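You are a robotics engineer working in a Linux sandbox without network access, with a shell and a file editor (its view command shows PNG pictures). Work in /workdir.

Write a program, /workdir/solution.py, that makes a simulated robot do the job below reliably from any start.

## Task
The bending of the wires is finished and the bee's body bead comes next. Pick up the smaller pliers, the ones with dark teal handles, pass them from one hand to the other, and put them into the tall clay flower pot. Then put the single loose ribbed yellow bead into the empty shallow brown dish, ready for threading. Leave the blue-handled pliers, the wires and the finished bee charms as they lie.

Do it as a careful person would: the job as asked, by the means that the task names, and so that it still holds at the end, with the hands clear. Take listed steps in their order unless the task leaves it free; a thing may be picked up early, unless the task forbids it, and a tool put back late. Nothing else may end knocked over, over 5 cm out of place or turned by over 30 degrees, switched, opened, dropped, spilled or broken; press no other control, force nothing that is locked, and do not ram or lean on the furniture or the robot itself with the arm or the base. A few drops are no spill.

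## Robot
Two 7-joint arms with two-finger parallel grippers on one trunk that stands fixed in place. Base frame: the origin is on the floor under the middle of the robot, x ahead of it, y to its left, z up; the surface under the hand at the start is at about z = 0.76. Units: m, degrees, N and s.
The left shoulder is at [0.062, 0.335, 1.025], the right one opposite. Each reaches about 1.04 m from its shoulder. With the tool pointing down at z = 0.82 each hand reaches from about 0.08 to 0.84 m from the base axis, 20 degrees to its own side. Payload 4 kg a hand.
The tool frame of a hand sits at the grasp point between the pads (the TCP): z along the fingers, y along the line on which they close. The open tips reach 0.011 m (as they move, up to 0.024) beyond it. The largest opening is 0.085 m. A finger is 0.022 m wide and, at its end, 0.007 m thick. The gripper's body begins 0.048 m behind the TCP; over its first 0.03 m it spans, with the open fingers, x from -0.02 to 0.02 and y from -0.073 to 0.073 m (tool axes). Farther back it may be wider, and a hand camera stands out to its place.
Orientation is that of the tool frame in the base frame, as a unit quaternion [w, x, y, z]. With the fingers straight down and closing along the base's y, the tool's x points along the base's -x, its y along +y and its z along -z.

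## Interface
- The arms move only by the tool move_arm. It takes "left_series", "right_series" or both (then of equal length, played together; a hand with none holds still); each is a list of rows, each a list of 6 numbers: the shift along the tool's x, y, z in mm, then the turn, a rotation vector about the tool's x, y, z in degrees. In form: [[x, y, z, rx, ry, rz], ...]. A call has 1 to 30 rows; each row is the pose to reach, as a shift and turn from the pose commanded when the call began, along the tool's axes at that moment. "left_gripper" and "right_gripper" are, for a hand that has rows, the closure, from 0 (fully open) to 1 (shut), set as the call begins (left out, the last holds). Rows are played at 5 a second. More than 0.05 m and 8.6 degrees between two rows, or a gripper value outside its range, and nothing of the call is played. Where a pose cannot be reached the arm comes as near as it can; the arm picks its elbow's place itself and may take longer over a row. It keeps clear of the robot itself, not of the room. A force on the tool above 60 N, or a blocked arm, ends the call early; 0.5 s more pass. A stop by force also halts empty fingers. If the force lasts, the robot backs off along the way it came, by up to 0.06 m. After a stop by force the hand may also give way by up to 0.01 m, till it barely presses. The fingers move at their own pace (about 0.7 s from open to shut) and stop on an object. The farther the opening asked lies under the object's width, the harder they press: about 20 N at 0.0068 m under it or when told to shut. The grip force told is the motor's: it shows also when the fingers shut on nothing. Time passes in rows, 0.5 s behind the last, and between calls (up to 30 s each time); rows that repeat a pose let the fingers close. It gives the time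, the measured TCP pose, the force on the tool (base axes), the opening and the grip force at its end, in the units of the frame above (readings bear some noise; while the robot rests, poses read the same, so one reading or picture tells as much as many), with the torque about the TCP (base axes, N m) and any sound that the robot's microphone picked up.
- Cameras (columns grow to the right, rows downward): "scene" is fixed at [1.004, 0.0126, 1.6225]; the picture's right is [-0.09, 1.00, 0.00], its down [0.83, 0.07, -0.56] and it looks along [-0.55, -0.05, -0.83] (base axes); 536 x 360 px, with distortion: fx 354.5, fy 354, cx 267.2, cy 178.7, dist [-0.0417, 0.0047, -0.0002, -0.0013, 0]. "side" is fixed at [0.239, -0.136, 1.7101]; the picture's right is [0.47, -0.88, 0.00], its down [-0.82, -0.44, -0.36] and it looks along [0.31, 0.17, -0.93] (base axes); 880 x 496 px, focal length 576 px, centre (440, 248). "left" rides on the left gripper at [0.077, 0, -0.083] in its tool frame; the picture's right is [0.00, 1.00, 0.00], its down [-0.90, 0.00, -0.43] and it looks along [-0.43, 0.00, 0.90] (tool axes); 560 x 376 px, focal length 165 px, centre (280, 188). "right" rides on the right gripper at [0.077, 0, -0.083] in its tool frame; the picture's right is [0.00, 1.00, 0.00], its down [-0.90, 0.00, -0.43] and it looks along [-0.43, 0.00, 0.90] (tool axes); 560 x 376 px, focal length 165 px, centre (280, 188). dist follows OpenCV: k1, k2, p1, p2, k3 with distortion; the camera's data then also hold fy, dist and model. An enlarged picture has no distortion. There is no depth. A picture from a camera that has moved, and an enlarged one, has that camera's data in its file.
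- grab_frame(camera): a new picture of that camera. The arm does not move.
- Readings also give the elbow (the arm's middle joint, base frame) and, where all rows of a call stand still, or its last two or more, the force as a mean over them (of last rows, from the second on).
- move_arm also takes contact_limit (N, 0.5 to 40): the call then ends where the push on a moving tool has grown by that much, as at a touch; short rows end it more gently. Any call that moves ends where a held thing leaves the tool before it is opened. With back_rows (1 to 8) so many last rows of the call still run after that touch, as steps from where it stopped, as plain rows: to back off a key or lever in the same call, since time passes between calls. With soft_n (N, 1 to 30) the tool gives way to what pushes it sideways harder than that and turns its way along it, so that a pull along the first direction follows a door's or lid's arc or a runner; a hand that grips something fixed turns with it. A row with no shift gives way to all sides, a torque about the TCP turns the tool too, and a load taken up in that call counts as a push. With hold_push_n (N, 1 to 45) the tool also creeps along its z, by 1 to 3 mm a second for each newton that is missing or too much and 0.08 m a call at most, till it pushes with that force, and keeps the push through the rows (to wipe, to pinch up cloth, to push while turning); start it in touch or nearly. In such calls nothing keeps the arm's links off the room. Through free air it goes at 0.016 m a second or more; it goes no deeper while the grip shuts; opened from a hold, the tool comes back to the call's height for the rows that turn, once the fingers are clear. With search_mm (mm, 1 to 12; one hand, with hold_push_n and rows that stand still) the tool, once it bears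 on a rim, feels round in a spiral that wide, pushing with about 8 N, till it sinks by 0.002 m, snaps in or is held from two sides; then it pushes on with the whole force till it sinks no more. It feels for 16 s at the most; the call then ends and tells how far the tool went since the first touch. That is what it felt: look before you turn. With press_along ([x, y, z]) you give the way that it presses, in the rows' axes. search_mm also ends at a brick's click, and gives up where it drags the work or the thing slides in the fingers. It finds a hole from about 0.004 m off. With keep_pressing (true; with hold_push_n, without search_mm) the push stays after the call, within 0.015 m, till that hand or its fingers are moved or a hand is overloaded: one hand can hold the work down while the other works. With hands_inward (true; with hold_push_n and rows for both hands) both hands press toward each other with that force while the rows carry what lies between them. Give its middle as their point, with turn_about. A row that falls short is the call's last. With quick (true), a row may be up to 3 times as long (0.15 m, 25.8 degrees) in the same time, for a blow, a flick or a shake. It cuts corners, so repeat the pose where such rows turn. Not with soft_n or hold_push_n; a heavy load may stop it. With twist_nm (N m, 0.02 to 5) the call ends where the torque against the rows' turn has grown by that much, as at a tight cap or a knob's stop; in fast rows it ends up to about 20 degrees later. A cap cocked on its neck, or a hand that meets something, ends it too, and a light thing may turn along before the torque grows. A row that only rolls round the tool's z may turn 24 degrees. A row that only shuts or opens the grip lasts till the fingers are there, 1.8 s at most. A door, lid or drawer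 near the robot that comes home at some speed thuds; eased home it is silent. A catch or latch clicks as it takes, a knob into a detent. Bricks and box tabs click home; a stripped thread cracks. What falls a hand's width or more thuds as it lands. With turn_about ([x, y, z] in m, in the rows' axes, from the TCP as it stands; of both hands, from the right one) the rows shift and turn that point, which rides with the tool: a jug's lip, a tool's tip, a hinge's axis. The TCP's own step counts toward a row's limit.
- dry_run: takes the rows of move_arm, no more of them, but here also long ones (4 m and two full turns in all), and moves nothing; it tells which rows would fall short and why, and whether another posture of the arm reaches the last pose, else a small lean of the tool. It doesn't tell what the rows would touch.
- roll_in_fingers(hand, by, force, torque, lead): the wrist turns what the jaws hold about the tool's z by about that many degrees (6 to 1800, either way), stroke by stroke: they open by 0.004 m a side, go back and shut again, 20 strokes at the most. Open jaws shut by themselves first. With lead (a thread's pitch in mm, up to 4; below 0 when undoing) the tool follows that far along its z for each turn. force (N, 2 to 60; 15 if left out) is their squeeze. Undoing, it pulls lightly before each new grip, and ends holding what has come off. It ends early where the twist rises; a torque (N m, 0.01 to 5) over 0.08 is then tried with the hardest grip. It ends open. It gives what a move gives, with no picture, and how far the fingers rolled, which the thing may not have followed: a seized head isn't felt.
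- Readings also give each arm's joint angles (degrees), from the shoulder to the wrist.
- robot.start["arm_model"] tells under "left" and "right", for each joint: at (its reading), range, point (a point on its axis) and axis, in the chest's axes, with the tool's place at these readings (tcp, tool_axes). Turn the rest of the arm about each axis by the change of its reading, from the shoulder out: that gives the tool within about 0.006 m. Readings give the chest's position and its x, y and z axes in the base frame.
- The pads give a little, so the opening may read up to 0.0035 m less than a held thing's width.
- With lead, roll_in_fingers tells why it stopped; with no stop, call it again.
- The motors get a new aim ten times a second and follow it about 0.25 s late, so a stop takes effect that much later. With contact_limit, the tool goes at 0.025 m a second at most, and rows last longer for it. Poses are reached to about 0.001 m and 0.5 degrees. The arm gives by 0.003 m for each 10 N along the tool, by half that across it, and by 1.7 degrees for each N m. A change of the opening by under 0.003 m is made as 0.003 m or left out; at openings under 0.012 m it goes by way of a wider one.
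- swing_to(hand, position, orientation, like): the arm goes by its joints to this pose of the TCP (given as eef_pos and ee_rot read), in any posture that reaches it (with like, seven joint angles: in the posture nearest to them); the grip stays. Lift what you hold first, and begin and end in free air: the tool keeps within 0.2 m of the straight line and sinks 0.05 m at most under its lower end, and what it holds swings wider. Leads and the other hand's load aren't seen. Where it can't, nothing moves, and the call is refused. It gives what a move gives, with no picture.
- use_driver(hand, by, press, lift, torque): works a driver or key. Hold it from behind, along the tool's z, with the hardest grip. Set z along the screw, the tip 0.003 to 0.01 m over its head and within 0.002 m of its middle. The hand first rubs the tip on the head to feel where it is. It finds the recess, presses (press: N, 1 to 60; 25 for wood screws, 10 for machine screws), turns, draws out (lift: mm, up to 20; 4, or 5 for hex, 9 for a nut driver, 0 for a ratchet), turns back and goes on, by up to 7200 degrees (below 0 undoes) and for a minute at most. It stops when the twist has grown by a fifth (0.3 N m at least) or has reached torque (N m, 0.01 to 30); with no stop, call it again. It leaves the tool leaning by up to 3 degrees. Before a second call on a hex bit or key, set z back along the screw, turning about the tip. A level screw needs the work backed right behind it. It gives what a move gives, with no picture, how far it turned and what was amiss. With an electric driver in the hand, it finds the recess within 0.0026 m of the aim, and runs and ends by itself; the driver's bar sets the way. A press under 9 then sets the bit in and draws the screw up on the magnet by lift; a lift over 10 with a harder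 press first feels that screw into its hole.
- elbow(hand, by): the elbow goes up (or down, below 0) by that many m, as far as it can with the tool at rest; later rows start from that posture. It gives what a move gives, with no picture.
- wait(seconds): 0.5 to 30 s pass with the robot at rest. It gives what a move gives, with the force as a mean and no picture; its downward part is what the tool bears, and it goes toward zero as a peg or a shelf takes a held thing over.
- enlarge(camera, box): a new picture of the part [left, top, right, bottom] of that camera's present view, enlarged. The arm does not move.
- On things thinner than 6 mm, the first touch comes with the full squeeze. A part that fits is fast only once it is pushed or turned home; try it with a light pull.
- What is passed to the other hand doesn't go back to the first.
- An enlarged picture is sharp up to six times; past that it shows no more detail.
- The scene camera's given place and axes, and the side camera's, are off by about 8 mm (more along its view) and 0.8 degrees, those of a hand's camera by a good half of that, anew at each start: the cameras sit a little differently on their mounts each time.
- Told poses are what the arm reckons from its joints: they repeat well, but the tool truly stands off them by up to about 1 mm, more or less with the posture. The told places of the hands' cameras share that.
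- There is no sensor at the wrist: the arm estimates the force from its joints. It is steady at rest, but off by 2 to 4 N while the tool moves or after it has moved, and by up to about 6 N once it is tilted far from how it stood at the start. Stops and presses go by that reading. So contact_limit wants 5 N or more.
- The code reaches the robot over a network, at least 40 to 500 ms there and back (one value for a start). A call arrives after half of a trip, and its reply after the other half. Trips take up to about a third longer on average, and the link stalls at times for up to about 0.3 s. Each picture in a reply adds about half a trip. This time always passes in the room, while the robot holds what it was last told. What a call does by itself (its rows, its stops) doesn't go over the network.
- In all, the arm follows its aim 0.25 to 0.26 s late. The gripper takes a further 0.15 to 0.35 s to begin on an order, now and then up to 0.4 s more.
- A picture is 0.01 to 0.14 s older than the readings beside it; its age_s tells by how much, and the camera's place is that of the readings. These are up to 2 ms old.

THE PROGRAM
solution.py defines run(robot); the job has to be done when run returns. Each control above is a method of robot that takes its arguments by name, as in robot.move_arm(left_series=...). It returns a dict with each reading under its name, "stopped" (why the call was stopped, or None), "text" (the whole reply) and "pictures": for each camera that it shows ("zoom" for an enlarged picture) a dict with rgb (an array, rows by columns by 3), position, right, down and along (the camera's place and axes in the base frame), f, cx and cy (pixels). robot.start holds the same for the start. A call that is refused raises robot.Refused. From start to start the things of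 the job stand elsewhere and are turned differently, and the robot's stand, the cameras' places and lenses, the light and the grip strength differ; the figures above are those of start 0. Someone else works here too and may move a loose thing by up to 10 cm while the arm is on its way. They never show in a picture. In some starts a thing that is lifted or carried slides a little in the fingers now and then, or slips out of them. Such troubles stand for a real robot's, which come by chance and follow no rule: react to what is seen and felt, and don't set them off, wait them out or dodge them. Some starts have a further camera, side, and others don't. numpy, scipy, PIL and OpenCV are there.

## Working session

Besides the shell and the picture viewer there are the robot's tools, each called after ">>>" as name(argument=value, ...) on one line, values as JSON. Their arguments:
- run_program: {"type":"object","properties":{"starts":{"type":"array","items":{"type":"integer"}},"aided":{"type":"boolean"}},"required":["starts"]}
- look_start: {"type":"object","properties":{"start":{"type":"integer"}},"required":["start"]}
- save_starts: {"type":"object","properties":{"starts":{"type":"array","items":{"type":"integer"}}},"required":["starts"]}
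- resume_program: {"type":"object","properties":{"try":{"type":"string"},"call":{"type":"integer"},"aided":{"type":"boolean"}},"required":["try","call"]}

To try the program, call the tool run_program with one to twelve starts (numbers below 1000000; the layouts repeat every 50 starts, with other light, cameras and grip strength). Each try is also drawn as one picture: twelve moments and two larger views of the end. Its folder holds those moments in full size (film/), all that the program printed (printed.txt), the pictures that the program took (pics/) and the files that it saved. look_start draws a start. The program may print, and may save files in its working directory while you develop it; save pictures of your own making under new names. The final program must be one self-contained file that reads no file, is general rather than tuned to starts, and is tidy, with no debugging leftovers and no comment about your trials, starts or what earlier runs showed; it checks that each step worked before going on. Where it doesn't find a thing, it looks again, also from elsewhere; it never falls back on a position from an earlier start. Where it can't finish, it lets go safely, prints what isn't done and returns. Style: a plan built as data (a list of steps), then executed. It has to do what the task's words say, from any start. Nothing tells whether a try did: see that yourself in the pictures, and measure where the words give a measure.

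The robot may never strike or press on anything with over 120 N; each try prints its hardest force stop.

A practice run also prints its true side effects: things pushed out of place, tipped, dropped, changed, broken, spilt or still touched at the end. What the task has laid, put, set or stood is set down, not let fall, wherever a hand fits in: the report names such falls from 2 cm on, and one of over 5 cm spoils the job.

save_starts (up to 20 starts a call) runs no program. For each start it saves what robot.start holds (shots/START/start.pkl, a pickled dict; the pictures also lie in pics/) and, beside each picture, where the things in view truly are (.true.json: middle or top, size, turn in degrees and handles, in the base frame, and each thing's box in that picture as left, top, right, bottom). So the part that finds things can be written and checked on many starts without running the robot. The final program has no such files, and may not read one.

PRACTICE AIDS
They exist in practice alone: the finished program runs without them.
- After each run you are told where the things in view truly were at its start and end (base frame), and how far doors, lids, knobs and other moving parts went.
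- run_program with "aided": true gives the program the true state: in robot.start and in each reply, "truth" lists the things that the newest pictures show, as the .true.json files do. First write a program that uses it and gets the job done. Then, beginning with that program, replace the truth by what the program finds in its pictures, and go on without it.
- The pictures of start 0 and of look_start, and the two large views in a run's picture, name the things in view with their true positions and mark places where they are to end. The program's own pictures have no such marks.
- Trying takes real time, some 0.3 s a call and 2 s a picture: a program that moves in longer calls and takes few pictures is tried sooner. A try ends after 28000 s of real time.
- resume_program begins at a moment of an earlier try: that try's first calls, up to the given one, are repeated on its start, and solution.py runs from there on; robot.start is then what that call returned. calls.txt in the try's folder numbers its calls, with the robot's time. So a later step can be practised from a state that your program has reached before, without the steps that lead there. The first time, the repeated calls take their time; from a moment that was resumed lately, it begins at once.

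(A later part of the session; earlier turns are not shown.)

```bash
cd /workdir; cat src/e_hand.py src/f_plan.py
```

```text
# ----------------------------------------------------------------------------- the hands

FULLY_OPEN = 0.085
TIP_REACH, PAD_HALF_WIDTH = 0.0237, 0.011  # of nearly shut fingers, from the TCP
TOOL_LENGTH, ARM_REACH = 0.3095, 0.724  # wrist to TCP; shoulder to wrist with the elbow a little bent
UPPER_ARM, FOREARM = 0.421, 0.314
FINGERS_DOWN = np.diag([1.0, -1.0, -1.0])
CRUISE = POT_RIM + 0.04  # hands and loads cross the table above this height
REST_POSTURE = [0.0, 20.0, 0.0, 85.0, 0.0, 75.0, 0.0]


class Setback(Exception):
    """A step did not work out."""


class Impasse(Setback):
    """A step cannot be done, however often it is tried."""


def hand_balls(opening):
    """Balls (x, y, z, radius) that cover a hand, in the tool frame; the first four are its pads."""
    y = opening / 2
    pairs = [(0, y + 0.004, 0.014, 0.012), (0, y + 0.006, -0.004, 0.013), (0, y + 0.016, -0.028, 0.02),
             (0, 0.046 + y / 5, -0.068, 0.024), (0.058, 0.025, -0.15, 0.028)]
    singles = [(0, 0, -0.07, 0.026), (-0.042, 0, -0.099, 0.027), (0.079, 0, -0.097, 0.026)]
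    singles += [(0, 0, z, 0.045) for z in np.arange(-0.125, -0.32, -0.045)]
    return np.array([(x, side * y, z, r) for x, y, z, r in pairs for side in (1, -1)] + singles)


def pointing(heading, pitch=0.0):
    """Tool axes with the camera towards the heading and the fingers swung that way from straight down."""
    return turn(UP * heading) @ turn([0, -pitch, 0]) @ FINGERS_DOWN


class Hand:
    """One arm with its gripper and camera."""

    def __init__(self, rig, name):
        self.rig, self.name = rig, name
        self.side = 1.0 if name == "left" else -1.0
        start = rig.robot.start
        self.shoulder = np.array(start["chest position"]) + start["arm_model"][name]["point"][1]
        self.home = Pose([0.45, self.side * 0.42, 1.07], pointing(0.0, 10.0))
        self.reach = ARM_REACH
        self.asked_opening = FULLY_OPEN
        self.load = np.zeros((0, 3))  # points of what it holds, in the tool frame
        view = View(start["pictures"][name])
        self.lens = view
        self.mount = self.pose.inverse() @ Pose(view.position, view.axes.T)
        self.mount_error = mount_error(view, self.pose, self.opening)[0]

    @property
    def pose(self):
        w, x, y, z = self.rig.readings[self.name + "_ee_rot"]
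        return Pose(self.rig.readings[self.name + "_eef_pos"], Rotation.from_quat([x, y, z, w]).as_matrix())

    @property
    def opening(self):
        return self.rig.readings[self.name + "_opening"]

    @property
    def holds(self):
        """The fingers were told to shut and something keeps them apart."""
        return self.asked_opening == 0 and 0.004 < self.opening < 0.03

    # Seeing

    def pixels(self, points):
        local = (self.pose @ self.mount).local(points) - self.mount_error
        return self.lens.centre + self.lens.focal * local[..., :2] / np.maximum(local[..., 2:], 0.01)

    def sees(self, point):
        """The point is in the part of the picture that the fingers leave free."""
        column, row = self.pixels(point) / self.lens.size
        return 0.03 < column < 0.97 and 0.03 < row < 0.62

    def look(self, points=None):
        """A picture of the hand's camera, enlarged on the points if any are given."""
        if points is None:
            picture = self.rig.robot.grab_frame(camera=self.name)["pictures"][self.name]
        else:
            pixels = self.pixels(points)
            low, high, size = pixels.min(0), pixels.max(0), self.lens.size
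            half = size * np.clip(((high - low) / size).max(), 1 / 6, 0.95) / 2
            middle = np.clip((low + high) / 2, half, size - half)
            box = [int(v) for v in (*(middle - half), *(middle + half))]
            picture = self.rig.robot.enlarge(camera=self.name, box=box)["pictures"]["zoom"]
        return View(picture, self.lens.white, self.mount_error)

    def look_round(self, point, half):
        return self.look(point + half * np.array([level(a) for a in range(0, 360, 45)]))

    def calibrate(self):
        points = self.pose.place(pad_outline(self.opening + 0.03)[0])
        error, contrast = mount_error(self.look(points), self.pose, self.opening)
        if contrast > 0.3:
            self.mount_error = self.mount_error + error

    # Reach

    def outward(self, point):
        return azimuth(point - self.shoulder)

    def stretch(self, pose):
        return np.linalg.norm(pose.p - TOOL_LENGTH * pose.z - self.shoulder)

    def wrist_bend(self, pose):
        """The angle between forearm and tool with the elbow up; a straight wrist turns awkwardly."""
        wrist, stretch = pose.p - TOOL_LENGTH * pose.z - self.shoulder, self.stretch(pose)
        inner = np.arccos(np.clip((stretch ** 2 + FOREARM ** 2 - UPPER_ARM ** 2) / (2 * stretch * FOREARM), -1, 1))
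        slope = np.arcsin(wrist[2] / stretch) - inner
        forearm = np.cos(slope) * level(azimuth(wrist)) + np.sin(slope) * UP
        return float(np.degrees(np.arccos(np.clip(forearm @ pose.z, -1, 1))))

    def lean_and_twist(self, pose):
        """The tool's turn away from straight down, and the camera's heading counted from straight outward."""
        axis = np.cross(-UP, pose.z)
        lean = axis / max(np.linalg.norm(axis), 1e-9) * np.degrees(np.arccos(np.clip(-pose.z[2], -1, 1)))
        return lean, wrap(azimuth(turn(-lean) @ pose.x) - self.outward(pose.p))

    def reaches(self, pose):
        return 0.3 < self.stretch(pose) < self.reach and abs(self.lean_and_twist(pose)[1]) < 125

    def drawn_in(self, pose):
        """The pose, moved level towards the shoulder as far as it takes to reach it."""
        wrist = pose.p - TOOL_LENGTH * pose.z - self.shoulder
        excess = np.hypot(*wrist[:2]) - np.sqrt(max((ARM_REACH + 0.002) ** 2 - wrist[2] ** 2, 0.01))
        return pose.shifted(-max(excess, 0.0) * level(azimuth(wrist)))

    def lowest(self, pose):
        """Height of the lowest part of the hand or of its load."""
        balls = hand_balls(self.opening)
        return np.r_[pose.place(balls[:, :3])[:, 2] - balls[:, 3], pose.place(self.load)[:, 2] - 0.005].min()

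    # Moving

    def way(self, start, goal, step):
        """Poses from start to goal; the camera never swings past the shoulder, where the wrist has its stop."""
        (lean_a, twist_a), (lean_b, twist_b) = self.lean_and_twist(start), self.lean_and_twist(goal)
        heading_a, heading_b = twist_a + self.outward(start.p), twist_b + self.outward(goal.p)
        if start.apart(goal)[1] < 20:
            heading_b = heading_a + wrap(heading_b - heading_a)
        angle = np.linalg.norm(lean_b - lean_a) + abs(heading_b - heading_a)
        count = int(max(np.linalg.norm(goal.p - start.p) / step, angle / min(7.5, 220 * step))) + 1
        return [Pose(start.p + t * (goal.p - start.p),
                     turn(lean_a + t * (lean_b - lean_a)) @ pointing(heading_a + t * (heading_b - heading_a)))
                for t in np.arange(1, count + 1) / count]

    def play(self, rows, opening=None, **options):
        if opening is not None:
            self.asked_opening = opening
            options[self.name + "_gripper"] = float(np.clip(1 - opening / FULLY_OPEN, 0, 1))
        held = self.holds and opening is None
        reply = self.rig.call("move_arm", **{self.name + "_series": rows}, **options)
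        if held and reply["stopped"]:
            self.rig.call("wait", seconds=0.7)
        return reply["stopped"]

    def follow(self, poses, opening=None, **options):
        """Go through the poses; tells whether something stopped the hand."""
        poses, held = list(poses), self.holds and opening is None
        while poses:
            here, rows, last = self.pose.inverse(), [], self.pose
            while poses and len(rows) < 30 and self.pose.apart(poses[0])[1] < 160:
                gap, angle = last.apart(poses[0])
                if gap > 0.048 or angle > 8.4:
                    poses[:1] = self.way(last, poses[0], 0.03)
                last = poses.pop(0)
                row = here @ last
                rows.append([float(v) for v in (*(row.p * 1000), *turn_vector(row.axes))])
            stopped = self.play(rows, opening, **options)
            opening = None
            if held and not self.holds:
                raise Setback("it slipped out of the %s hand" % self.name)
            if stopped or self.pose.apart(last)[0] > 0.02:
                return bool(stopped)
        return False

    def is_at(self, goal):
        gap, angle = self.pose.apart(goal)
        return gap < 0.007 and angle < 3

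    def check_at(self, goal):
        if not self.is_at(goal):
            if self.stretch(goal) > self.reach - 0.01:
                self.reach -= 0.006
            raise Setback("the %s hand fell short of its aim by %.0f mm" % (self.name, self.pose.apart(goal)[0] * 1000))

    def go(self, goal, opening=None, step=0.03):
        """Straight to a pose, through free air."""
        self.follow(self.way(self.pose, goal, step), opening)
        self.check_at(goal)

    def feel_to(self, goal, force=7.0):
        """Slowly towards a pose; tells whether the hand met something first."""
        return self.follow(self.way(self.pose, goal, 0.004), contact_limit=force)

    def raised(self, pose):
        return self.drawn_in(pose.shifted(UP * max(CRUISE - self.lowest(pose), 0.0)))

    def rise(self):
        if self.lowest(self.pose) < CRUISE - 0.01:
            self.follow(self.way(self.pose, self.raised(self.pose), 0.03))

    def back_off(self, distance):
        self.follow(self.way(self.pose, self.pose.shifted(-distance * self.pose.z), 0.025))

    def travel(self, goal, opening=None):
        """Up, across and down to a pose."""
        step = 0.03 if self.holds else 0.04
        if opening is not None:
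            self.rise()
        for _ in range(2):
            first, last = self.raised(self.pose), self.raised(goal)
            poses = self.way(self.pose, first, step) + [self.raised(pose) for pose in self.way(first, last, step)]
            blocked = self.follow(poses + self.way(last, goal, 0.025), opening)
            if blocked or self.is_at(goal):
                break
            if self.holds:
                self.rig.call("elbow", hand=self.name, by=0.2)
            else:
                self.unwind()
        self.check_at(goal)

    def park(self):
        if not self.is_at(self.home):
            self.rise()
            self.follow(self.way(self.pose, self.home, 0.04), FULLY_OPEN)
        if not self.is_at(self.home):
            self.swing_home()

    def unwind(self):
        """Swing to the home pose in a relaxed posture of the arm."""
        self.rise()
        self.follow(self.way(self.pose, self.home, 0.04))
        self.swing_home()

    def swing_home(self):
        x, y, z, w = Rotation.from_matrix(self.home.axes).as_quat()
        try:
            self.rig.call("swing_to", hand=self.name, position=self.home.p.tolist(),
                          orientation=[float(v) for v in (w, x, y, z)], like=REST_POSTURE)
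        except self.rig.robot.Refused:
            self.follow(self.way(self.pose, self.home, 0.04))

    def set_fingers(self, opening):
        """Open or shut on the spot, and wait till the fingers have come to rest."""
        self.play([[0.0] * 6] * 5, opening)
        for _ in range(3):
            squeezing = self.rig.readings[self.name + "_finger_force"] > 6
            if squeezing if opening == 0 else abs(self.opening - opening) < 0.004:
                break
            self.rig.call("wait", seconds=0.5)
        if opening > 0:
            self.load = np.zeros((0, 3))


class Rig:
    """The robot: its latest readings, its hands and its fixed cameras."""

    def __init__(self, robot):
        self.robot = robot
        self.readings = robot.start
        self.hands = self.left, self.right = Hand(self, "left"), Hand(self, "right")
        self.first_views = {name: View(robot.start["pictures"][name])
                            for name in ("scene", "side") if name in robot.start["pictures"]}

    def call(self, control, **arguments):
        self.readings = getattr(self.robot, control)(**arguments)
        return self.readings

    def other(self, hand):
        return self.right if hand is self.left else self.left

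    def fixed_view(self, name):
        return View(self.robot.grab_frame(camera=name)["pictures"][name], self.first_views[name].white)


# ----------------------------------------------------------------------------- choosing poses

# A place to grip a lying thing, in its own frame: the point, the azimuth of the part that goes between
# the pads, that part's width, and how much worse than the best site it is.
Site = namedtuple("Site", "point along width cost")
JOINT = Site(np.zeros(3), 0.0, 0.0145, 0.0)
HANDLE_MIDDLES = [Site(np.array([-0.038, side * 0.023, 0]), -side * 29.0, 0.0096, 1.0) for side in (1, -1)]
HANDLE_ENDS = [Site(np.array([-0.066, side * 0.0325, 0]), -side * 4.0, 0.0096, 2.0) for side in (1, -1)]
BEAD_SITES = [Site(np.zeros(3), 0.0, 0.0105, 0.0), Site(np.zeros(3), 90.0, 0.0195, 2.0)]
BEAD_BODY = np.array([(x, 0.0, 0.0) for x in (-0.005, 0.0, 0.005)])

# A way to grip. skew: how far the thing has to turn to lie square between the pads; lean: how far the
# fingers point along the thing's x; held: the thing's pose in the tool frame once it is gripped.
Grasp = namedtuple("Grasp", "hand site pose pitch opening skew lean held cost")
Obstacle = namedtuple("Obstacle", "centre radius top")
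# What a grip has to mind: obstacles, the room on the table (or None), and tool poses that did not work.
Setting = namedtuple("Setting", "obstacles room failed")
# What a load is carried over: the x of the table's near edge, the obstacles, and the room on the table.
Ground = namedtuple("Ground", "edge obstacles room")
PITCHES = [0, 6, -6, 12, -12, 18, -18, 22, -24, 26, -30, 30, 34, 38, 42, 46, 50, 54]
NEAR_AREA = (0.35, 0.9, -0.5, 0.5)  # where things may be laid down
ENTRY = 0.14  # length of the straight way into the pot


def cheapest(options):
    return min(options, key=lambda option: option[-1], default=None)


def obstacle_gap(pose, opening, obstacles):
    """The least distance from a hand to the obstacles, each taken as an upright cylinder."""
    balls = hand_balls(opening)
    centres, gap = pose.place(balls[:, :3]), 1.0
    for centre, radius, top in obstacles:
        beside, above = np.hypot(*(centres - centre)[:, :2].T) - radius, centres[:, 2] - top
        gap = min(gap, (np.hypot(np.maximum(beside, 0), np.maximum(above, 0)) - balls[:, 3]).min())
    return gap


def drop_risk(points, ground):
    """How bad a fall of the load would be at each point: off the table, into a vessel, or onto another thing."""
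    gaps = [np.linalg.norm((points - centre)[..., :2], axis=-1) - radius for centre, radius, _ in ground.obstacles]
    return (8 * ramp(points[..., 0] - ground.edge, 0.2, 0.0) + 5 * ramp(np.min(gaps, 0), 0.12, 0.0)
            + 2 * ramp(ground.room.at(points), 0.08, 0.0))


def way_cost(places, ground):
    """The length of a way through the places, weighted by the risk along it."""
    return sum(flat_distance(a, b) * (1 + drop_risk(np.linspace(a, b, 20), ground).mean())
               for a, b in zip(places, places[1:]))


def hands_gap(pose, opening, other_pose, other_opening):
    a, b = hand_balls(opening), hand_balls(other_opening)
    apart = np.linalg.norm(pose.place(a[:, :3])[:, None] - other_pose.place(b[:, :3]), axis=-1)
    return (apart - a[:, 3:] - b[:, 3]).min()


def strain(hand, pose):
    """How awkward a pose is for an arm; infinite where it is out of reach."""
    if not hand.reaches(pose):
        return np.inf
    lean, twist = hand.lean_and_twist(pose)
    return ((np.linalg.norm(lean) / 45) ** 2 + (twist / 95) ** 4 + ramp(hand.stretch(pose), 0.70, ARM_REACH)
            + 1.5 * ramp(hand.wrist_bend(pose), 35, 10))


def fingertips_at(point, heading, pitch, floor, depth=0.004):
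    """The tool pose with the shut fingertips just clear of the floor, their lowest `depth` centred on the point."""
    slant, low_side = np.radians(max(abs(pitch), 0.01)), (-1 if pitch >= 0 else 1)
    chord = min(depth / np.tan(slant), 2 * PAD_HALF_WIDTH * np.cos(slant)) - depth * np.tan(slant)
    corner = np.array([point[0], point[1], floor + 0.0012 * np.cos(2 * slant)]) + low_side * chord / 2 * level(heading)
    axes = pointing(heading, pitch)
    return Pose(corner - axes @ [low_side * PAD_HALF_WIDTH, 0, TIP_REACH], axes)


def footprint(point, heading, opening):
    """Points on the table under the two fingers."""
    spots = [(x, side * (opening / 2 + y), 0) for x in (-0.011, -0.005, 0, 0.005, 0.011)
             for y in (0, 0.008) for side in (1, -1)]
    return Pose(point, turn(UP * heading)).place(spots)


def grasps(hand, place, body, sites, skews, setting):
    """All the ways for a hand to grip a thing that lies at the place."""
    points, (obstacles, room, failed) = place.place(body), setting
    for site, skew, flip in product(sites, skews, (0, 180)):
        point, heading = place.place(site.point), azimuth(place.x) + site.along + skew + flip
        if abs(wrap(heading - hand.outward(point))) > 120:
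            continue
        openings = []
        for spare in (0.02, 0.028, 0.036):
            feet = footprint(point, heading, site.width + spare)
            if np.linalg.norm((feet[:, None] - points)[..., :2], axis=-1).min() > 0.0115:
                crowding = 0.0 if room is None else 4 * ramp(room.at(feet).min(), 0.006, 0.0)
                openings.append((site.width + spare, crowding + 30 * (spare - 0.02)))
        if not openings:
            continue
        opening, cost = cheapest(openings)
        cost += site.cost + (skew / 15) ** 2
        squared = Pose(point, turn(UP * skew)) @ Pose(place.p - point, place.axes)
        if room is not None:
            cost += 3 * abs(skew) / 20 * ramp(room.at(squared.place(body)).min(), 0.007, 0.002)
        for pitch in PITCHES:
            # Fingers that slant towards the nose need their low corner near the hinge, or they ride up on it.
            lean = float(np.degrees(np.arcsin(pointing(heading, pitch)[:, 2] @ squared.x)))
            pose = fingertips_at(point, heading, pitch, TABLE, 0.0018 if site is JOINT and lean > 1 else 0.004)
            gap = obstacle_gap(pose, opening, obstacles) if hand.stretch(pose) < hand.reach else 0.0
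            effort = strain(hand, pose) if gap > 0.004 else np.inf
            if effort < np.inf:
                effort += sum(3.0 for gone, angle in map(pose.apart, failed) if gone < 0.012 and angle < 15)
                yield Grasp(hand, site, pose, pitch, opening, skew, lean, pose.inverse() @ squared,
                            cost + effort + 4 * ramp(gap, 0.03, 0.004))


def passing_grasp(hand, pliers, setting):
    """A grip on the joint, which shuts the pliers and leaves their handles free for the other hand."""
    found = grasps(hand, pliers, pliers_body(), [JOINT], range(-12, 13, 4), setting)
    return cheapest(grasp for grasp in found if -40.5 < grasp.lean < 22.5)


def potting_grasp(hand, pliers, setting):
    """A slanting grip on a handle's end, with which the pliers can be stood in the pot."""
    found = grasps(hand, pliers, pliers_body(), HANDLE_ENDS, range(-12, 13, 4), setting)
    return cheapest(grasp for grasp in found if grasp.lean > 36)


def fetching_grasp(hand, pliers, setting):
    """Any grip that lifts the pliers."""
    sites = [JOINT] + HANDLE_MIDDLES + HANDLE_ENDS
    return cheapest(grasps(hand, pliers, pliers_body(), sites, range(-42, 43, 6), setting))


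def bead_grasp(hand, bead, setting):
    return cheapest(grasps(hand, bead, BEAD_BODY, BEAD_SITES, range(-40, 41, 8), setting))


def handier_place(hand, gripped_at, held, next_grasp, ground, blocked):
    """The tool pose that lays the gripped pliers on a free spot from which next_grasp can take them."""
    was, obstacles = gripped_at @ held, ground.obstacles
    spots = floor_grid(NEAR_AREA, 0.025, was.p[2]).reshape(-1, 3)
    body, options = np.vstack([pliers_body(), footprint(np.zeros(3), 0.0, 0.05)]), []
    for angle in range(-165, 181, 15):
        axes = turn(UP * angle) @ was.axes
        clear = ground.room.at(spots[:, None] + body @ axes.T).min(1)
        costs = abs(angle) / 60 + 4 * ramp(clear, 0.05, 0.015) + 0.5 * drop_risk(spots, ground)
        for spot, cost in zip(spots[clear > 0.015], costs[clear > 0.015]):
            cost += flat_distance(spot, was.p) / 0.15 + 3 * ramp(flat_distance(spot, hand.shoulder), 0.62, 0.8)
            options.append((Pose(spot, axes), cost))
    fitting = []
    for place, cost in sorted(options, key=lambda option: option[-1]):
        tool = place @ held.inverse()
        if (strain(hand, tool) < 5 and obstacle_gap(tool, 0.05, obstacles) > 0.03
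                and all(flat_distance(tool.p, p) > 0.08 for p in blocked)):
            again = next_grasp(hand, place, Setting(obstacles, None, ()))
            if again is not None and again.skew == 0 and again.cost < again.site.cost + 3:
                fitting.append((tool, cost + strain(hand, tool) + again.cost))
            if len(fitting) == 12:
                break
    return cheapest(fitting)[0] if fitting else None


def resting(hand, room):
    """The tool pose that rests a load, as flat as may be, on a free spot."""
    spots = floor_grid(NEAR_AREA, 0.02, TABLE).reshape(-1, 3)
    spot = max(spots, key=lambda p: min(room.at(p), 0.12) - 0.3 * abs(flat_distance(p, hand.shoulder) - 0.6))
    poses = [Pose(spot, pointing(hand.outward(spot), pitch)) for pitch in range(-20, 61, 10)]
    poses = [pose.shifted(UP * (TABLE - hand.lowest(pose))) for pose in poses]
    return min(poses, key=lambda pose: pose.place(hand.load)[:, 2].max() + 0.001 * min(strain(hand, pose), 99))


def detour(hand, goal, ground):
    """Poses to go through so that a load on its way to the goal stays over free table."""
    way = hand.way(hand.raised(hand.pose), hand.raised(goal), 0.02)
    aside = level(azimuth(goal.p - hand.pose.p) + 90)
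    corners = [pose.shifted(shift * aside) for pose, shift in product(way[1:-1:2], (0.07, -0.07, 0.14, -0.14))]
    return min([[]] + [[pose] for pose in corners if strain(hand, pose) < 3],
               key=lambda via: 0.12 * len(via) + way_cost([pose.p for pose in (way[0], *via, way[-1])], ground))


def springing(side):
    """How the shut pliers' frame turns when they spring open with the handle on that side held fast."""
    return Pose(np.zeros(3), turn(UP * side * SPRUNG_OPEN / 2))


def handle_grip(side):
    """The pose, in the shut pliers' frame, of a tool that pinches the end of one handle from behind."""
    return springing(side) @ Pose([-0.085, side * 0.031, 0], axes_from([1, 0, 0], [0, side, 0]))


def meeting(giver, taker, held, ground):
    """Where the giver holds the pliers out, and on which side of them the taker grips."""
    start, obstacles, options = (giver.pose @ held).p, ground.obstacles, []
    spots = [(spot, drop_risk(spot, ground) + way_cost([start, spot, obstacles[0].centre], ground)
              + flat_distance(spot, (0.55, 0.0)) / 0.2)
             for spot in floor_grid((0.45, 0.81, -0.25, 0.26), 0.05, CRUISE + 0.023).reshape(-1, 3)]
    for spot, spot_cost in sorted(spots, key=lambda option: option[-1])[:16]:
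        for heading, slope in product(range(-140, -39, 20), range(15, 61, 15)):
            pliers = Pose(spot, turn(UP * heading * taker.side) @ turn([0, slope, 0]))
            tool = pliers @ held.inverse()
            cost = spot_cost + strain(giver, tool)
            for side in (1, -1) if cost < np.inf else ():
                grip = pliers @ handle_grip(side)
                gap = min(hands_gap(tool, 0.04, grip, 0.04), obstacle_gap(tool, 0.04, obstacles),
                          obstacle_gap(grip, 0.04, obstacles))
                total = cost + strain(taker, grip) + strain(taker, vantage(pliers, side)) + 5 * ramp(gap, 0.03, 0.0)
                if total < np.inf:
                    options.append((tool, side, total))
    return cheapest(options)


def vantage(pliers, side):
    """Where the taker stands to see the flat side of the handles."""
    return (pliers @ handle_grip(side)).shifted(-0.13 * pliers.x + 0.07 * pliers.z)


def pot_room(points, pot):
    """How far points are from the inner wall of the pot; those above its rim are free."""
    wall = np.interp(points[..., 2], [POT_FLOOR, POT_RIM, POT_RIM + 0.02], [0.033, POT_MOUTH, POT_MOUTH + 0.02])
    return wall - np.linalg.norm((points - pot)[..., :2], axis=-1)


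def standing(hand, held, pot):
    """The tool pose that stands the pliers on their nose in the pot."""
    body, balls, options = pliers_body(), hand_balls(0.026), []
    shifts = floor_grid((-0.03, 0.031, -0.03, 0.031), 0.004, 0.0).reshape(-1, 3)
    for heading, lean, towards in product(range(0, 360, 15), (10, 17, 24), range(0, 360, 45)):
        axes = turn(UP * heading) @ turn(level(towards) * lean) @ turn([0, 90, 0])
        points = body @ axes.T
        origin = np.array([pot[0], pot[1], POT_FLOOR + 0.001 - points[:, 2].min()])
        tool = Pose(origin, axes) @ held.inverse()
        if not hand.reaches(tool):
            continue
        centres = tool.place(balls[:, :3]) + shifts[:, None]
        to_rim = np.hypot(np.linalg.norm((centres - pot)[..., :2], axis=-1) - 0.0565,
                          np.maximum(centres[..., 2] - POT_RIM + 0.004, 0)) - 0.005 - balls[:, 3]
        margins = np.minimum(pot_room(origin + points + shifts[:, None], pot).min(1) - HANDLE_RADIUS, to_rim.min(1))
        tool = tool.shifted(shifts[np.argmax(margins)])
        cost = strain(hand, tool) + strain(hand, tool.shifted(-ENTRY * axes[:, 0])) + 1.5 * axes[0, 2] ** 2
        cost += hand.pose.apart(tool)[1] / 40
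        if margins.max() > 0.002 and cost < np.inf:
            options.append((tool, cost - margins.max() / 0.003))
    return cheapest(options)


def lookout(hand, point, axes=None):
    """A pose above all things with the fingers pointing at the point; as upright as may be if no axes are given."""
    for axes in [pointing(hand.outward(point), pitch) for pitch in range(0, 41, 5)] if axes is None else [axes]:
        pose = Pose(point + axes[:, 2] * (CRUISE + 0.035 - point[2]) / axes[2, 2], axes)
        if hand.stretch(pose) < 0.7:
            break
    return hand.drawn_in(pose)


def laying(hand, held, dish, obstacles):
    """The tool pose that lays the bead in the middle of the dish."""
    options = []
    for twist, pitch in product(range(-100, 101, 20), PITCHES):
        tool = fingertips_at(dish, hand.outward(dish) + twist, pitch, DISH_FLOOR)
        bead = tool @ held
        tool = tool.shifted(UP * max(DISH_FLOOR + BEAD_RADIUS - bead.place(BEAD_BODY)[:, 2].min(), 0.0))
        gap = obstacle_gap(tool, 0.035, obstacles)
        cost = strain(hand, tool) + 4 * ramp(gap, 0.04, 0.004) + 4 * bead.x[2] ** 2
        if gap > 0.004 and cost < np.inf:
            options.append((tool, cost))
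    return cheapest(options)
```

```bash
cd /workdir; cat src/g_job.py
```

```text
# ----------------------------------------------------------------------------- the job

# A thing of the job: how it is found, and the score from which a sighting counts.
Thing = namedtuple("Thing", "name find sure")
PLIERS = Thing("teal pliers", find_pliers, 0.45)
BEAD = Thing("loose bead", find_bead, 0.45)
FLOWER_POT = Thing("flower pot", find_pot, 0.42)
BROWN_DISH = Thing("brown dish", find_dish, 0.52)
SEARCH_SPOTS = [(0.75, -0.18), (0.5, -0.2), (0.75, 0.18), (0.5, 0.2), (0.95, -0.15), (0.7, -0.42), (0.32, -0.1)]


def coloured_area(view, colour, centre, radius):
    """How much of a level disc shows that colour (square metres)."""
    grid = floor_grid(area_round(centre, radius), 0.001, centre[2])
    return float(((view.sample(colour, grid) > 0.4) & (np.linalg.norm(grid - centre, axis=-1) < radius)).sum()) * 1e-6


class Job:
    """What is known and what has been done; the public methods are the steps of the plan."""

    def __init__(self, robot):
        self.rig = Rig(robot)
        self.seen = {}  # thing: its latest sighting
        self.mistaken = defaultdict(list)  # thing: places where a closer look did not find it
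        self.failed_grips, self.blocked = [], []  # tool poses where a grip, places where a laying down failed
        self.gripped_at = None  # the tool pose of the latest grip on the table
        self.edge = table_edge(self.rig.first_views.values())
        self.table_view = self.room = None
        self.searches = Counter()  # thing: how often it was searched for in vain
        self.taker = None  # the hand that the pliers were passed to
        self.carrier = self.carried = self.held = None  # a hand, what it holds, and that thing's pose in it
        self.fetching = False  # the pliers are held by a grip that only serves to bring them nearer
        self.released = set()  # things that have left a hand
        self.put_away = set()

    # Finding

    def _note(self, thing, views):
        """Keep the sighting that the views agree on most; the earlier views are the more exact."""
        found = [[s for s in thing.find(view, WORK_AREA) if s.score > thing.sure] for view in views]

        def votes(seen):
            support = sum(max([s.score for s in others if flat_distance(s.p, seen.p) < 0.06], default=0)
                          for others in found)
            return support / 3 ** sum(flat_distance(p, seen.p) < 0.05 for p in self.mistaken[thing])

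        best = max((s for some in found for s in some), key=votes, default=None)
        if best is not None and votes(best) > thing.sure:
            self.seen[thing] = next(s for some in found for s in some if flat_distance(s.p, best.p) < 0.06)
        trace("note", thing.name, [[(s.p[:2].round(3), round(s.score, 2)) for s in some] for some in found])  # dev
        return thing in self.seen

    def _where(self, thing):
        """The thing's last known place; if there is none, it is searched for from one place after another."""
        if thing in self.seen:
            return self.seen[thing].p
        free = [hand for hand in self.rig.hands if hand is not self.carrier]
        for hand in free:
            hand.park()
        if self._note(thing, [self.rig.fixed_view(name) for name in self.rig.first_views]):
            return self.seen[thing].p
        for x, y in SEARCH_SPOTS:
            spot = np.array([x, y, TABLE])
            hand = self._nearest(self.rig.hands if self.carrier is None else [self.carrier], spot)
            self.rig.other(hand).park()
            hand.travel(lookout(hand, spot))
            if self._note(thing, [hand.look()]):
                return self.seen[thing].p
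        self.mistaken[thing].clear()
        self.searches[thing] += 1
        raise (Setback if self.searches[thing] < 3 else Impasse)("the %s could not be found" % thing.name)

    @staticmethod
    def _nearest(hands, point):
        return min(hands, key=lambda hand: flat_distance(hand.shoulder, point))

    def _spot(self, thing, view, near):
        """The thing as a close view shows it round a place, or None."""
        found = [s for s in thing.find(view, area_round(near, 0.19)) if s.score > 0.8 * thing.sure]
        trace("spot", thing.name, [(s.p[:2].round(3), round(s.heading), round(s.score, 2)) for s in found])  # dev
        for seen in sorted(found, key=lambda s: flat_distance(s.p, near) - s.score):
            if thing is not PLIERS:
                trace_truth(thing.name, lying(seen))  # dev
                return seen
            pose, quality = fit_pliers([view], lying(seen), SPRUNG_OPEN, [0.01, 0.01, 0.0005, 0.5, 0.5, 10])
            trace_truth(thing.name, pose, quality)  # dev
            if quality > 0.6:
                return Sighting(pose.p, azimuth(pose.x), quality)
        return None

    def _measure(self, thing, insist=True):
        """The place of the pot or the dish from a new picture of the nearest hand that has it in view."""
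        for _ in range(2):
            near = self._where(thing)
            for hand in sorted(self.rig.hands, key=lambda hand: np.linalg.norm(hand.pose.p - near)):
                if hand.sees(near + UP * 0.04):
                    seen = self._spot(thing, hand.look_round(near + UP * 0.04, 0.17), near)
                    if seen is not None:
                        self.seen[thing] = seen
                        return seen.p
            if not insist:
                return near
            del self.seen[thing]
        return self._where(thing)

    def _obstacles(self):
        pot_top = POT_RIM + (0.028 if PLIERS in self.put_away else 0.0)
        return [Obstacle(self._where(FLOWER_POT), 0.062, pot_top), Obstacle(self._where(BROWN_DISH), 0.05, TABLE + 0.021)]

    def _ground(self):
        return Ground(self.edge, self._obstacles(), self.room)

    def _lies_in(self, thing, hand):
        """Look from above whether the pliers are in the pot, or the bead in the dish."""
        vessel, colour, height, radius, least = ((FLOWER_POT, "teal", POT_RIM, 0.058, 6e-5) if thing is PLIERS else
                                                 (BROWN_DISH, "yellow", DISH_FLOOR + BEAD_RADIUS, 0.044, 6e-5))
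        self.rig.other(hand).park()
        centre = self._where(vessel)
        hand.travel(hand.drawn_in(lookout(hand, centre).shifted(UP * (height - DISH_FLOOR) / 2)), FULLY_OPEN)
        view = hand.look_round(centre + UP * 0.04, 0.15)
        self.seen[vessel] = self._spot(vessel, view, centre) or self.seen[vessel]
        area = coloured_area(view, colour, self.seen[vessel].p + UP * (height - TABLE), radius)
        trace("lies in", thing.name, area)  # dev
        if area > least:
            self.put_away.add(thing)
        self.released.discard(thing)
        return thing in self.put_away

    # Handling

    def _inspect(self, thing, hands):
        """Look at a lying thing from close by; gives its pose and the room round it."""
        for _ in range(3):
            near = self._where(thing)
            hand = self._nearest(hands, near)
            self.rig.other(hand).park()
            hand.travel(lookout(hand, near), FULLY_OPEN)
            view = hand.look_round(near, 0.17)
            seen = self._spot(thing, view, near)
            if seen is None:
                self.mistaken[thing].append(self.seen.pop(thing).p)
                continue
            self.seen[thing] = seen
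            if flat_distance(seen.p, near) < 0.06:
                body = lying(seen).place(pliers_body() if thing is PLIERS else BEAD_BODY)
                return lying(seen), Room(view, area_round(seen.p, 0.15), body, 0.0115, hidden_is_free=True)
        raise Setback("a close look did not find the %s" % thing.name)

    def _grip(self, thing, place, grasp):
        """Take a lying thing, after a last look from just above it."""
        hand, point = grasp.hand, place.place(grasp.site.point)
        trace("grasp", hand.name, grasp.site, grasp.pitch, grasp.opening, grasp.skew, grasp.lean, grasp.cost)  # dev
        self.rig.other(hand).park()
        spare = max(obstacle_gap(grasp.pose, grasp.opening, self._obstacles()[:1]) - 0.02, 0.0)
        hand.travel(grasp.pose.shifted(UP * 0.04), min(grasp.opening + 2 * spare, FULLY_OPEN))
        seen = self._spot(thing, hand.look_round(place.p, 0.11 if thing is PLIERS else 0.06), place.p)
        goal = grasp.pose
        if seen is not None:
            self.seen[thing], shift = seen, (lying(seen).place(grasp.site.point) - point) * [1, 1, 0]
            if np.linalg.norm(shift) > 0.012 or abs(lying(seen).x @ place.x) < (0.98 if thing is PLIERS else 0.85):
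                raise Setback("the %s did not stay in place" % thing.name)
            goal = goal.shifted(shift)
        elif not any(flat_distance(p, place.p) < 0.008 for p in self.mistaken[thing]):
            self.mistaken[thing].append(place.p)
            raise Setback("the %s did not show under the hand" % thing.name)
        hand.follow([goal.shifted(UP * 0.022)] * 4, grasp.opening)
        self.failed_grips.append(goal)
        if hand.feel_to(goal):
            if hand.pose.p[2] > goal.p[2] + 0.004:
                raise Setback("the fingers met something beside the %s" % thing.name)
            hand.go(hand.pose.shifted(UP * 0.0015))
        hand.set_fingers(0.0)
        trace("gripped", hand.opening, (hand.pose.p - goal.p).round(4))  # dev
        if not hand.holds or (grasp.site is JOINT and abs(hand.opening - JOINT.width) > 0.005):
            raise Setback("the fingers did not close on the %s as they should" % thing.name)
        self.failed_grips.pop()
        self.mistaken[thing].clear()
        self.gripped_at = hand.pose
        self._take_on(hand, thing, grasp.held)

    def _take_on(self, hand, thing, held):
        self.carrier, self.carried, self.held = hand, thing, held
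        hand.load = held.place(pliers_body() if thing is PLIERS else BEAD_BODY)

    def _let_go(self, opening):
        """Open the carrying hand; from now on the thing's place has to be seen anew."""
        hand, thing = self.carrier, self.carried
        self.carrier, self.carried, self.fetching = None, None, False
        self.seen.pop(thing, None)
        self.released.add(thing)
        hand.set_fingers(opening)

    def _carry(self, goal):
        for pose in detour(self.carrier, goal, self._ground()) + [goal]:
            trace("carry", pose.p.round(3))  # dev
            self.carrier.travel(pose)

    def _lower(self, goal, tolerance, what):
        """Set the load down at a pose; it has to come within the tolerance of it."""
        hand, start = self.carrier, self.carrier.pose
        touched = hand.feel_to(goal)
        trace("lowered", touched, (hand.pose.p - goal.p).round(4))  # dev
        if hand.pose.apart(goal)[0] > tolerance:
            hand.go(start)
            raise Setback("something is in the way of the %s" % what)
        if touched:
            hand.follow([hand.pose.shifted(UP * 0.001)])

    def _refit(self, views, opening, slack):
        """Bring the carried pliers' pose in the hand up to date with what the views show."""
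        pose, quality = fit_pliers(views, self.carrier.pose @ self.held, opening, slack)
        trace_truth("held pliers", pose, quality, opening)  # dev
        if quality < 0.6:
            return False
        self._take_on(self.carrier, PLIERS, self.carrier.pose.inverse() @ pose)
        return True

    def _take_over(self, giver, taker, side):
        """The taker looks at the held-out pliers, pinches one handle, and the giver lets go."""
        def pliers():
            return giver.pose @ self.held

        def look(hand):
            return hand.look(pliers().place(both_halves(HANDLE_LINE) * [1.4, 1.6, 1] + [0.015, 0, 0]))

        views = [look(taker)] + ([look(giver)] if giver.sees(pliers().place([-0.05, 0, 0])) else [])
        self._refit(views, 0.0, [0.008, 0.004, 0.006, 8, 20, 8])
        taker.go((pliers() @ handle_grip(side)).shifted(-0.06 * pliers().x))
        last = [look(taker)]
        slack = [0.005, 0.003, 0.005, 6, 12, 4]
        if not (self._refit(views + last, 0.0, slack) or self._refit(last, 0.0, slack)):
            raise Setback("the handles were not clearly seen in the giving hand")
        grip = pliers() @ handle_grip(side)
        taker.follow(taker.way(taker.pose, grip.shifted(-0.04 * grip.z), 0.005), 0.04)
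        taker.feel_to(grip)
        taker.check_at(grip)
        taker.set_fingers(0.0)
        trace("taken", taker.opening, giver.opening)  # dev
        if not (taker.holds and taker.opening < 0.014):
            taker.set_fingers(0.04)
            raise Setback("the %s hand missed the handle" % taker.name)
        self._take_on(taker, PLIERS, taker.pose.inverse() @ pliers() @ springing(side))
        self.taker = taker
        giver.set_fingers(0.043)

    # Steps

    def survey(self):
        for hand in self.rig.hands:
            if hand.opening > 0.08:
                hand.calibrate()
        if not self.seen:
            for thing in (PLIERS, BEAD, FLOWER_POT, BROWN_DISH):
                self._note(thing, self.rig.first_views.values())
            for hand in self.rig.hands:
                hand.swing_home()
        self.park()
        self._measure(FLOWER_POT)
        self._measure(BROWN_DISH)
        hand = self._giver()
        self.table_view = hand.look_round(np.array([0.62, 0.1 * hand.side, TABLE]), 0.33)
        self.room = Room(self.table_view, NEAR_AREA, lying(self.seen[PLIERS]).place(pliers_body()), 0.035, True)
        trace("edge", self.edge)  # dev
        cv2.imwrite("room.png", np.uint8(np.clip(self.room.distance * 2000, 0, 255))[::-1, ::-1].T)  # dev

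    def _giver(self):
        def cost(hand):
            return (flat_distance(hand.shoulder, self._where(PLIERS))
                    + 3 * max(flat_distance(self.rig.other(hand).shoulder, self._where(FLOWER_POT)) - 0.7, 0))
        return min(self.rig.hands, key=cost)

    def _wanted_grasp(self):
        return potting_grasp if self.taker else passing_grasp

    def pick_pliers(self):
        """Pliers that fall after the pass are picked up by the hand that they were passed to."""
        if self.taker and PLIERS in self.released and self._lies_in(PLIERS, self.taker):
            return
        hand = self.taker or self._giver()
        place, room = self._inspect(PLIERS, [hand])
        self._measure(FLOWER_POT, insist=False)
        setting = Setting(self._obstacles(), room, self.failed_grips)
        direct = self._wanted_grasp()(hand, place, setting)
        options = [(direct, direct.cost)] if direct else []
        if direct is None or direct.cost > 5:
            fetching = fetching_grasp(hand, place, setting)
            options += [(fetching, fetching.cost + 3)] if fetching else []
        if not options:
            raise Setback("the %s hand cannot get at the pliers" % hand.name)
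        grasp = cheapest(options)[0]
        self._grip(PLIERS, place, grasp)
        self.fetching = grasp is not direct

    def lay_handier(self):
        """Lay the pliers on a free spot from which they can be gripped as the next step needs."""
        hand = self.carrier
        room = Room(self.table_view, NEAR_AREA, (hand.pose @ self.held).place(pliers_body()), 0.015)
        ground = self._ground()._replace(room=room)
        tool = handier_place(hand, self.gripped_at, self.held, self._wanted_grasp(), ground, self.blocked)
        if tool is None:
            raise Setback("there is no free spot for them")
        self._carry(tool.shifted(UP * 0.03))
        self.blocked.append(tool.p)
        self._lower(tool, 0.008, PLIERS.name)
        self.blocked.pop()
        place = hand.pose @ self.held
        self._let_go(hand.opening + 0.022)
        self.seen[PLIERS] = Sighting(place.p, azimuth(place.x), 1.0)
        self.released.discard(PLIERS)

    def pass_pliers(self):
        giver, taker = self.carrier, self.rig.other(self.carrier)
        choice = meeting(giver, taker, self.held, self._ground())
        if choice is None:
            raise Setback("the hands have no place to meet")
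        tool, side, _ = choice
        self._carry(tool)
        taker.travel(vantage(giver.pose @ self.held, side), FULLY_OPEN)
        try:
            self._take_over(giver, taker, side)
        finally:
            free = self.rig.other(self.carrier)
            free.back_off(0.1)
            free.park()
        if not taker.holds:
            raise Setback("the pliers did not stay in the %s hand" % taker.name)

    def pot_pliers(self):
        hand, watcher = self.carrier, self.rig.other(self.carrier)

        def way_in(pot):
            choice = standing(hand, self.held, pot)
            if choice is None:
                raise Setback("the pliers do not go into the pot as they are held")
            axis = (choice[0] @ self.held).x
            return choice[0].shifted(-ENTRY * axis), choice[0].shifted(0.003 * axis)

        pot = self._measure(FLOWER_POT, insist=False)
        for _ in range(3):
            watcher.park()
            self._carry(way_in(pot)[0])
            before, pot = pot, self._measure(FLOWER_POT)
            if flat_distance(before, pot) < 0.03:
                break
        watcher.travel(watcher.drawn_in(Pose(pot + [0, watcher.side * 0.3, 0.26], pointing(-watcher.side * 70, 45))))
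        pliers = hand.pose @ self.held
        self._refit([watcher.look(pliers.place(pliers_body() * [1.3, 1.8, 1]))], SPRUNG_OPEN, [0.006, 0.006, 0.002, 3, 3, 15])
        entry, bottom = way_in(self._measure(FLOWER_POT))
        hand.travel(entry)
        self._lower(bottom, 0.015, PLIERS.name)
        self._let_go(0.026)
        hand.go(hand.drawn_in(entry), step=0.015)
        if not self._lies_in(PLIERS, hand):
            raise Setback("the pliers are not seen in the pot")

    def pick_bead(self):
        if BEAD in self.released and self._lies_in(BEAD, self._nearest(self.rig.hands, self._where(BROWN_DISH))):
            return
        place, room = self._inspect(BEAD, self.rig.hands)
        self._measure(FLOWER_POT, insist=False)
        setting, options = Setting(self._obstacles(), room, self.failed_grips), []
        for hand in self.rig.hands:
            grasp = bead_grasp(hand, place, setting)
            ending = grasp and laying(hand, grasp.held, self._where(BROWN_DISH), setting.obstacles[:1])
            if ending:
                options.append((grasp, grasp.cost + ending[-1] + hand.is_at(hand.home)))
        if not options:
            raise Setback("no hand can bring the bead to the dish")
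        self._grip(BEAD, place, cheapest(options)[0])

    def dish_bead(self):
        hand, dish = self.carrier, self._where(BROWN_DISH)

        def way_in():
            choice = laying(hand, self.held, dish, self._obstacles()[:1])
            if choice is None:
                raise Setback("the %s hand cannot get into the dish" % hand.name)
            return choice[0]

        for _ in range(3):
            self._carry(lookout(hand, dish, way_in().axes))
            before, dish = dish, self._measure(BROWN_DISH)
            if flat_distance(before, dish) < 0.04:
                break
        self._measure(FLOWER_POT, insist=False)
        tool = way_in()
        hand.travel(tool.shifted(UP * 0.035))
        self._lower(tool, 0.008, BEAD.name)
        self._let_go(hand.opening + 0.012)
        hand.go(hand.pose.shifted(UP * 0.03), step=0.01)
        if not self._lies_in(BEAD, hand):
            raise Setback("the bead is not seen in the dish")

    def park(self):
        for hand in self.rig.hands:
            hand.park()

    def recover(self):
        """After a setback: note a lost load, and loosen fingers that hold nothing of use."""
        if self.carrier is not None and not self.carrier.holds:
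            self._let_go(0.026)
        for hand in self.rig.hands:
            if hand is not self.carrier and hand.asked_opening == 0:
                hand.set_fingers(max(hand.opening, 0.01) + 0.016)

    def give_up(self):
        """Set down what a hand still holds, and draw the hands back."""
        hand = self.carrier
        if hand is not None:
            with suppress(Setback, self.rig.robot.Refused):
                self.rig.other(hand).park()
                hand.travel(resting(hand, Room(self.table_view, NEAR_AREA)).shifted(UP * 0.04))
            with suppress(Setback):
                hand.feel_to(hand.pose.shifted(UP * (TABLE - 0.008 - hand.lowest(hand.pose))))
            self._let_go(hand.opening + 0.016)
        self.park()


# ----------------------------------------------------------------------------- the plan

Step = namedtuple("Step", "name action is_done tries")
PLAN = [
    Step("look the table over", Job.survey, lambda job: job.table_view is not None, 4),
    Step("pick up the teal pliers", Job.pick_pliers, lambda job: job.carried is PLIERS or PLIERS in job.put_away, 14),
    Step("bring the pliers within easy reach", Job.lay_handier, lambda job: not job.fetching, 6),
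    Step("pass the pliers to the other hand", Job.pass_pliers, lambda job: job.taker is not None, 6),
    Step("put the pliers into the pot", Job.pot_pliers, lambda job: PLIERS in job.put_away, 6),
    Step("pick up the loose bead", Job.pick_bead, lambda job: job.carried is BEAD or BEAD in job.put_away, 10),
    Step("put the bead into the dish", Job.dish_bead, lambda job: BEAD in job.put_away, 6),
    Step("draw the hands back", Job.park, lambda job: all(hand.is_at(hand.home) for hand in job.rig.hands), 3),
]


def run(robot):
    """Always work on the first step that is not done, so that a lost load is picked up again."""
    job, tried = Job(robot), Counter()
    while True:
        step = next((step for step in PLAN if not step.is_done(job)), None)
        if step is None:
            print("All steps are done.")
            return
        if tried[step] == step.tries:
            break
        tried[step] += 1
        try:
            trace("STEP", step.name)  # dev
            step.action(job)
        except (Setback, robot.Refused) as trouble:
            print("%s: %s" % (step.name, trouble))
            job.recover()
            if isinstance(trouble, Impasse):
                break
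    job.give_up()
    print("Not done: " + "; ".join(step.name for step in PLAN if not step.is_done(job)))
```

```bash
cd /workdir; cat dev/hooks.py; cat dev/rs.py; awk 'length>120 {print FILENAME": "FNR": "length}' src/*.py; python3 -m pyflakes --version; python3 -m flake8 --version; python3 -m pylint --version
```

```text
# ---- development only
import time as _time
_state = {"truth": [], "t": 0.0, "n": 0, "log": None, "pics": 4}
def trace(*a):
    if a[0] == "STEP": _state["step"] = a[1]
    if _state["log"] is None: _state["log"] = open("trace.txt", "w")
    print("[%6.1f #%d]" % (_state["t"], _state["n"]), *a, file=_state["log"], flush=True)
def _thing(name): return next((t for t in _state["truth"] if t["name"] == name), None)
def trace_truth(name, pose, quality=None, opening=SPRUNG_OPEN):
    t = _thing({"teal pliers": "round nose pliers", "held pliers": "round nose pliers", "loose bead": "ribbed bead", "flower pot": "clay plant pot", "brown dish": "bead dish"}[name])
    msg = ""
    if t is not None:
        if "pliers" in name:
            hs = [h for h in _state["truth"] if h["name"] == "pliers handle" and h["shut_open"][1] < 25]
            if hs:
                h = hs[0]; ax = np.array(h["axis"]) @ pose.axes
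                msg = "hinge %s handle %s half %s axis %s now %s" % ((pose.local(h["pivot"]) * 1000).round(0), (pose.local(t["handles"][0]) * 1000).round(0), (pose.local(h["centre"]) * 1000).round(0), ax.round(2), h["now"])
        else:
            msg = "err %s" % ((pose.p - t["centre"])[:2] * 1000).round(1)
            if "bead" in name: msg += " dyaw %.0f" % (wrap(2 * (azimuth(pose.x) - t["yaw"])) / 2)
    trace("   ", name, pose.p.round(4), round(azimuth(pose.x)), quality, msg)
class _Spy:
    def __init__(self, robot): self._r = robot; self.start = robot.start; self.Refused = robot.Refused
    def __getattr__(self, name):
        def call(**kw):
            for i, (step, hand, frac, least) in enumerate(INJECT):
                rows = kw.get(hand + "_series", [])
                if name == "move_arm" and step in _state.get("step", "") and len(rows) >= least and hand + "_gripper" not in kw:
                    del INJECT[i]
                    self._r.move_arm(**{hand + "_series": rows[:max(int(len(rows) * frac), 1)]})
                    self._r.move_arm(**{hand + "_series": [[0] * 6] * 5, hand + "_gripper": 0.65})
                    r = dict(self._r.move_arm(**{hand + "_series": [[0] * 6] * 6, hand + "_gripper": 1.0}))
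                    r["stopped"] = "injected"; _state["n"] += 3
                    trace("INJECTED drop at", r[hand + "_eef_pos"])
                    return r
            try: r = getattr(self._r, name)(**kw)
            except self.Refused as e:
                trace("REFUSED", name, e); raise
            _state["n"] += 1; _state["t"] = r.get("t", _state["t"])
            if r.get("pictures"): _state["truth"] = r.get("truth") or []
            if "left_eef_pos" in r:
                h = kw.get("hand") or ("left" if "left_series" in kw else "right")
                extra = [l for l in r["text"].split("\n") if not l.startswith(("left_", "right_", "chest", "t:")) and "joints allow" not in l]
                trace("  .", name, h, len(kw.get(h + "_series", [])), r[h + "_eef_pos"], "o", r[h + "_opening"], "F", r[h + "_contact_force"], [round(j) for j in r[h + "_joint angles"]], extra or "")
            else: trace("  .", name, kw)
            return r
        return call
_run = run
def run(robot):
    import builtins
    global print
    def print(*a, **k):
        builtins.print(*a, **k)
        if "file" not in k: trace("PRINT", *a)
    _run(_Spy(robot))
    builtins.print("t=%.0f calls=%d" % (_state["t"], _state["n"]))
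import sys,glob,re
for d in sorted(glob.glob('/workdir/runs/%s_start*'%sys.argv[1]),key=lambda d:int(d.split('start')[-1])):
    L=open(d+'/trace.txt').read().split('\n')
    print('==',d.split('/')[-1],L[-2][:14])
    for l in L:
        if 'REFUSED' in l or 'INJECTED' in l or ('PRINT' in l and 'All steps' not in l) or re.search(r"\['(?!heard: thud'\])",l):
            print('  ',re.sub(r'F \[.*?\] ','',l).replace('; the commanded pose is now the measured one','')[:int(sys.argv[2]) if len(sys.argv)>2 else 230])
src/g_job.py: 108: 122
src/g_job.py: 347: 126
python3.13: No module named pyflakes
python3.13: No module named flake8
python3.13: No module named pylint
```

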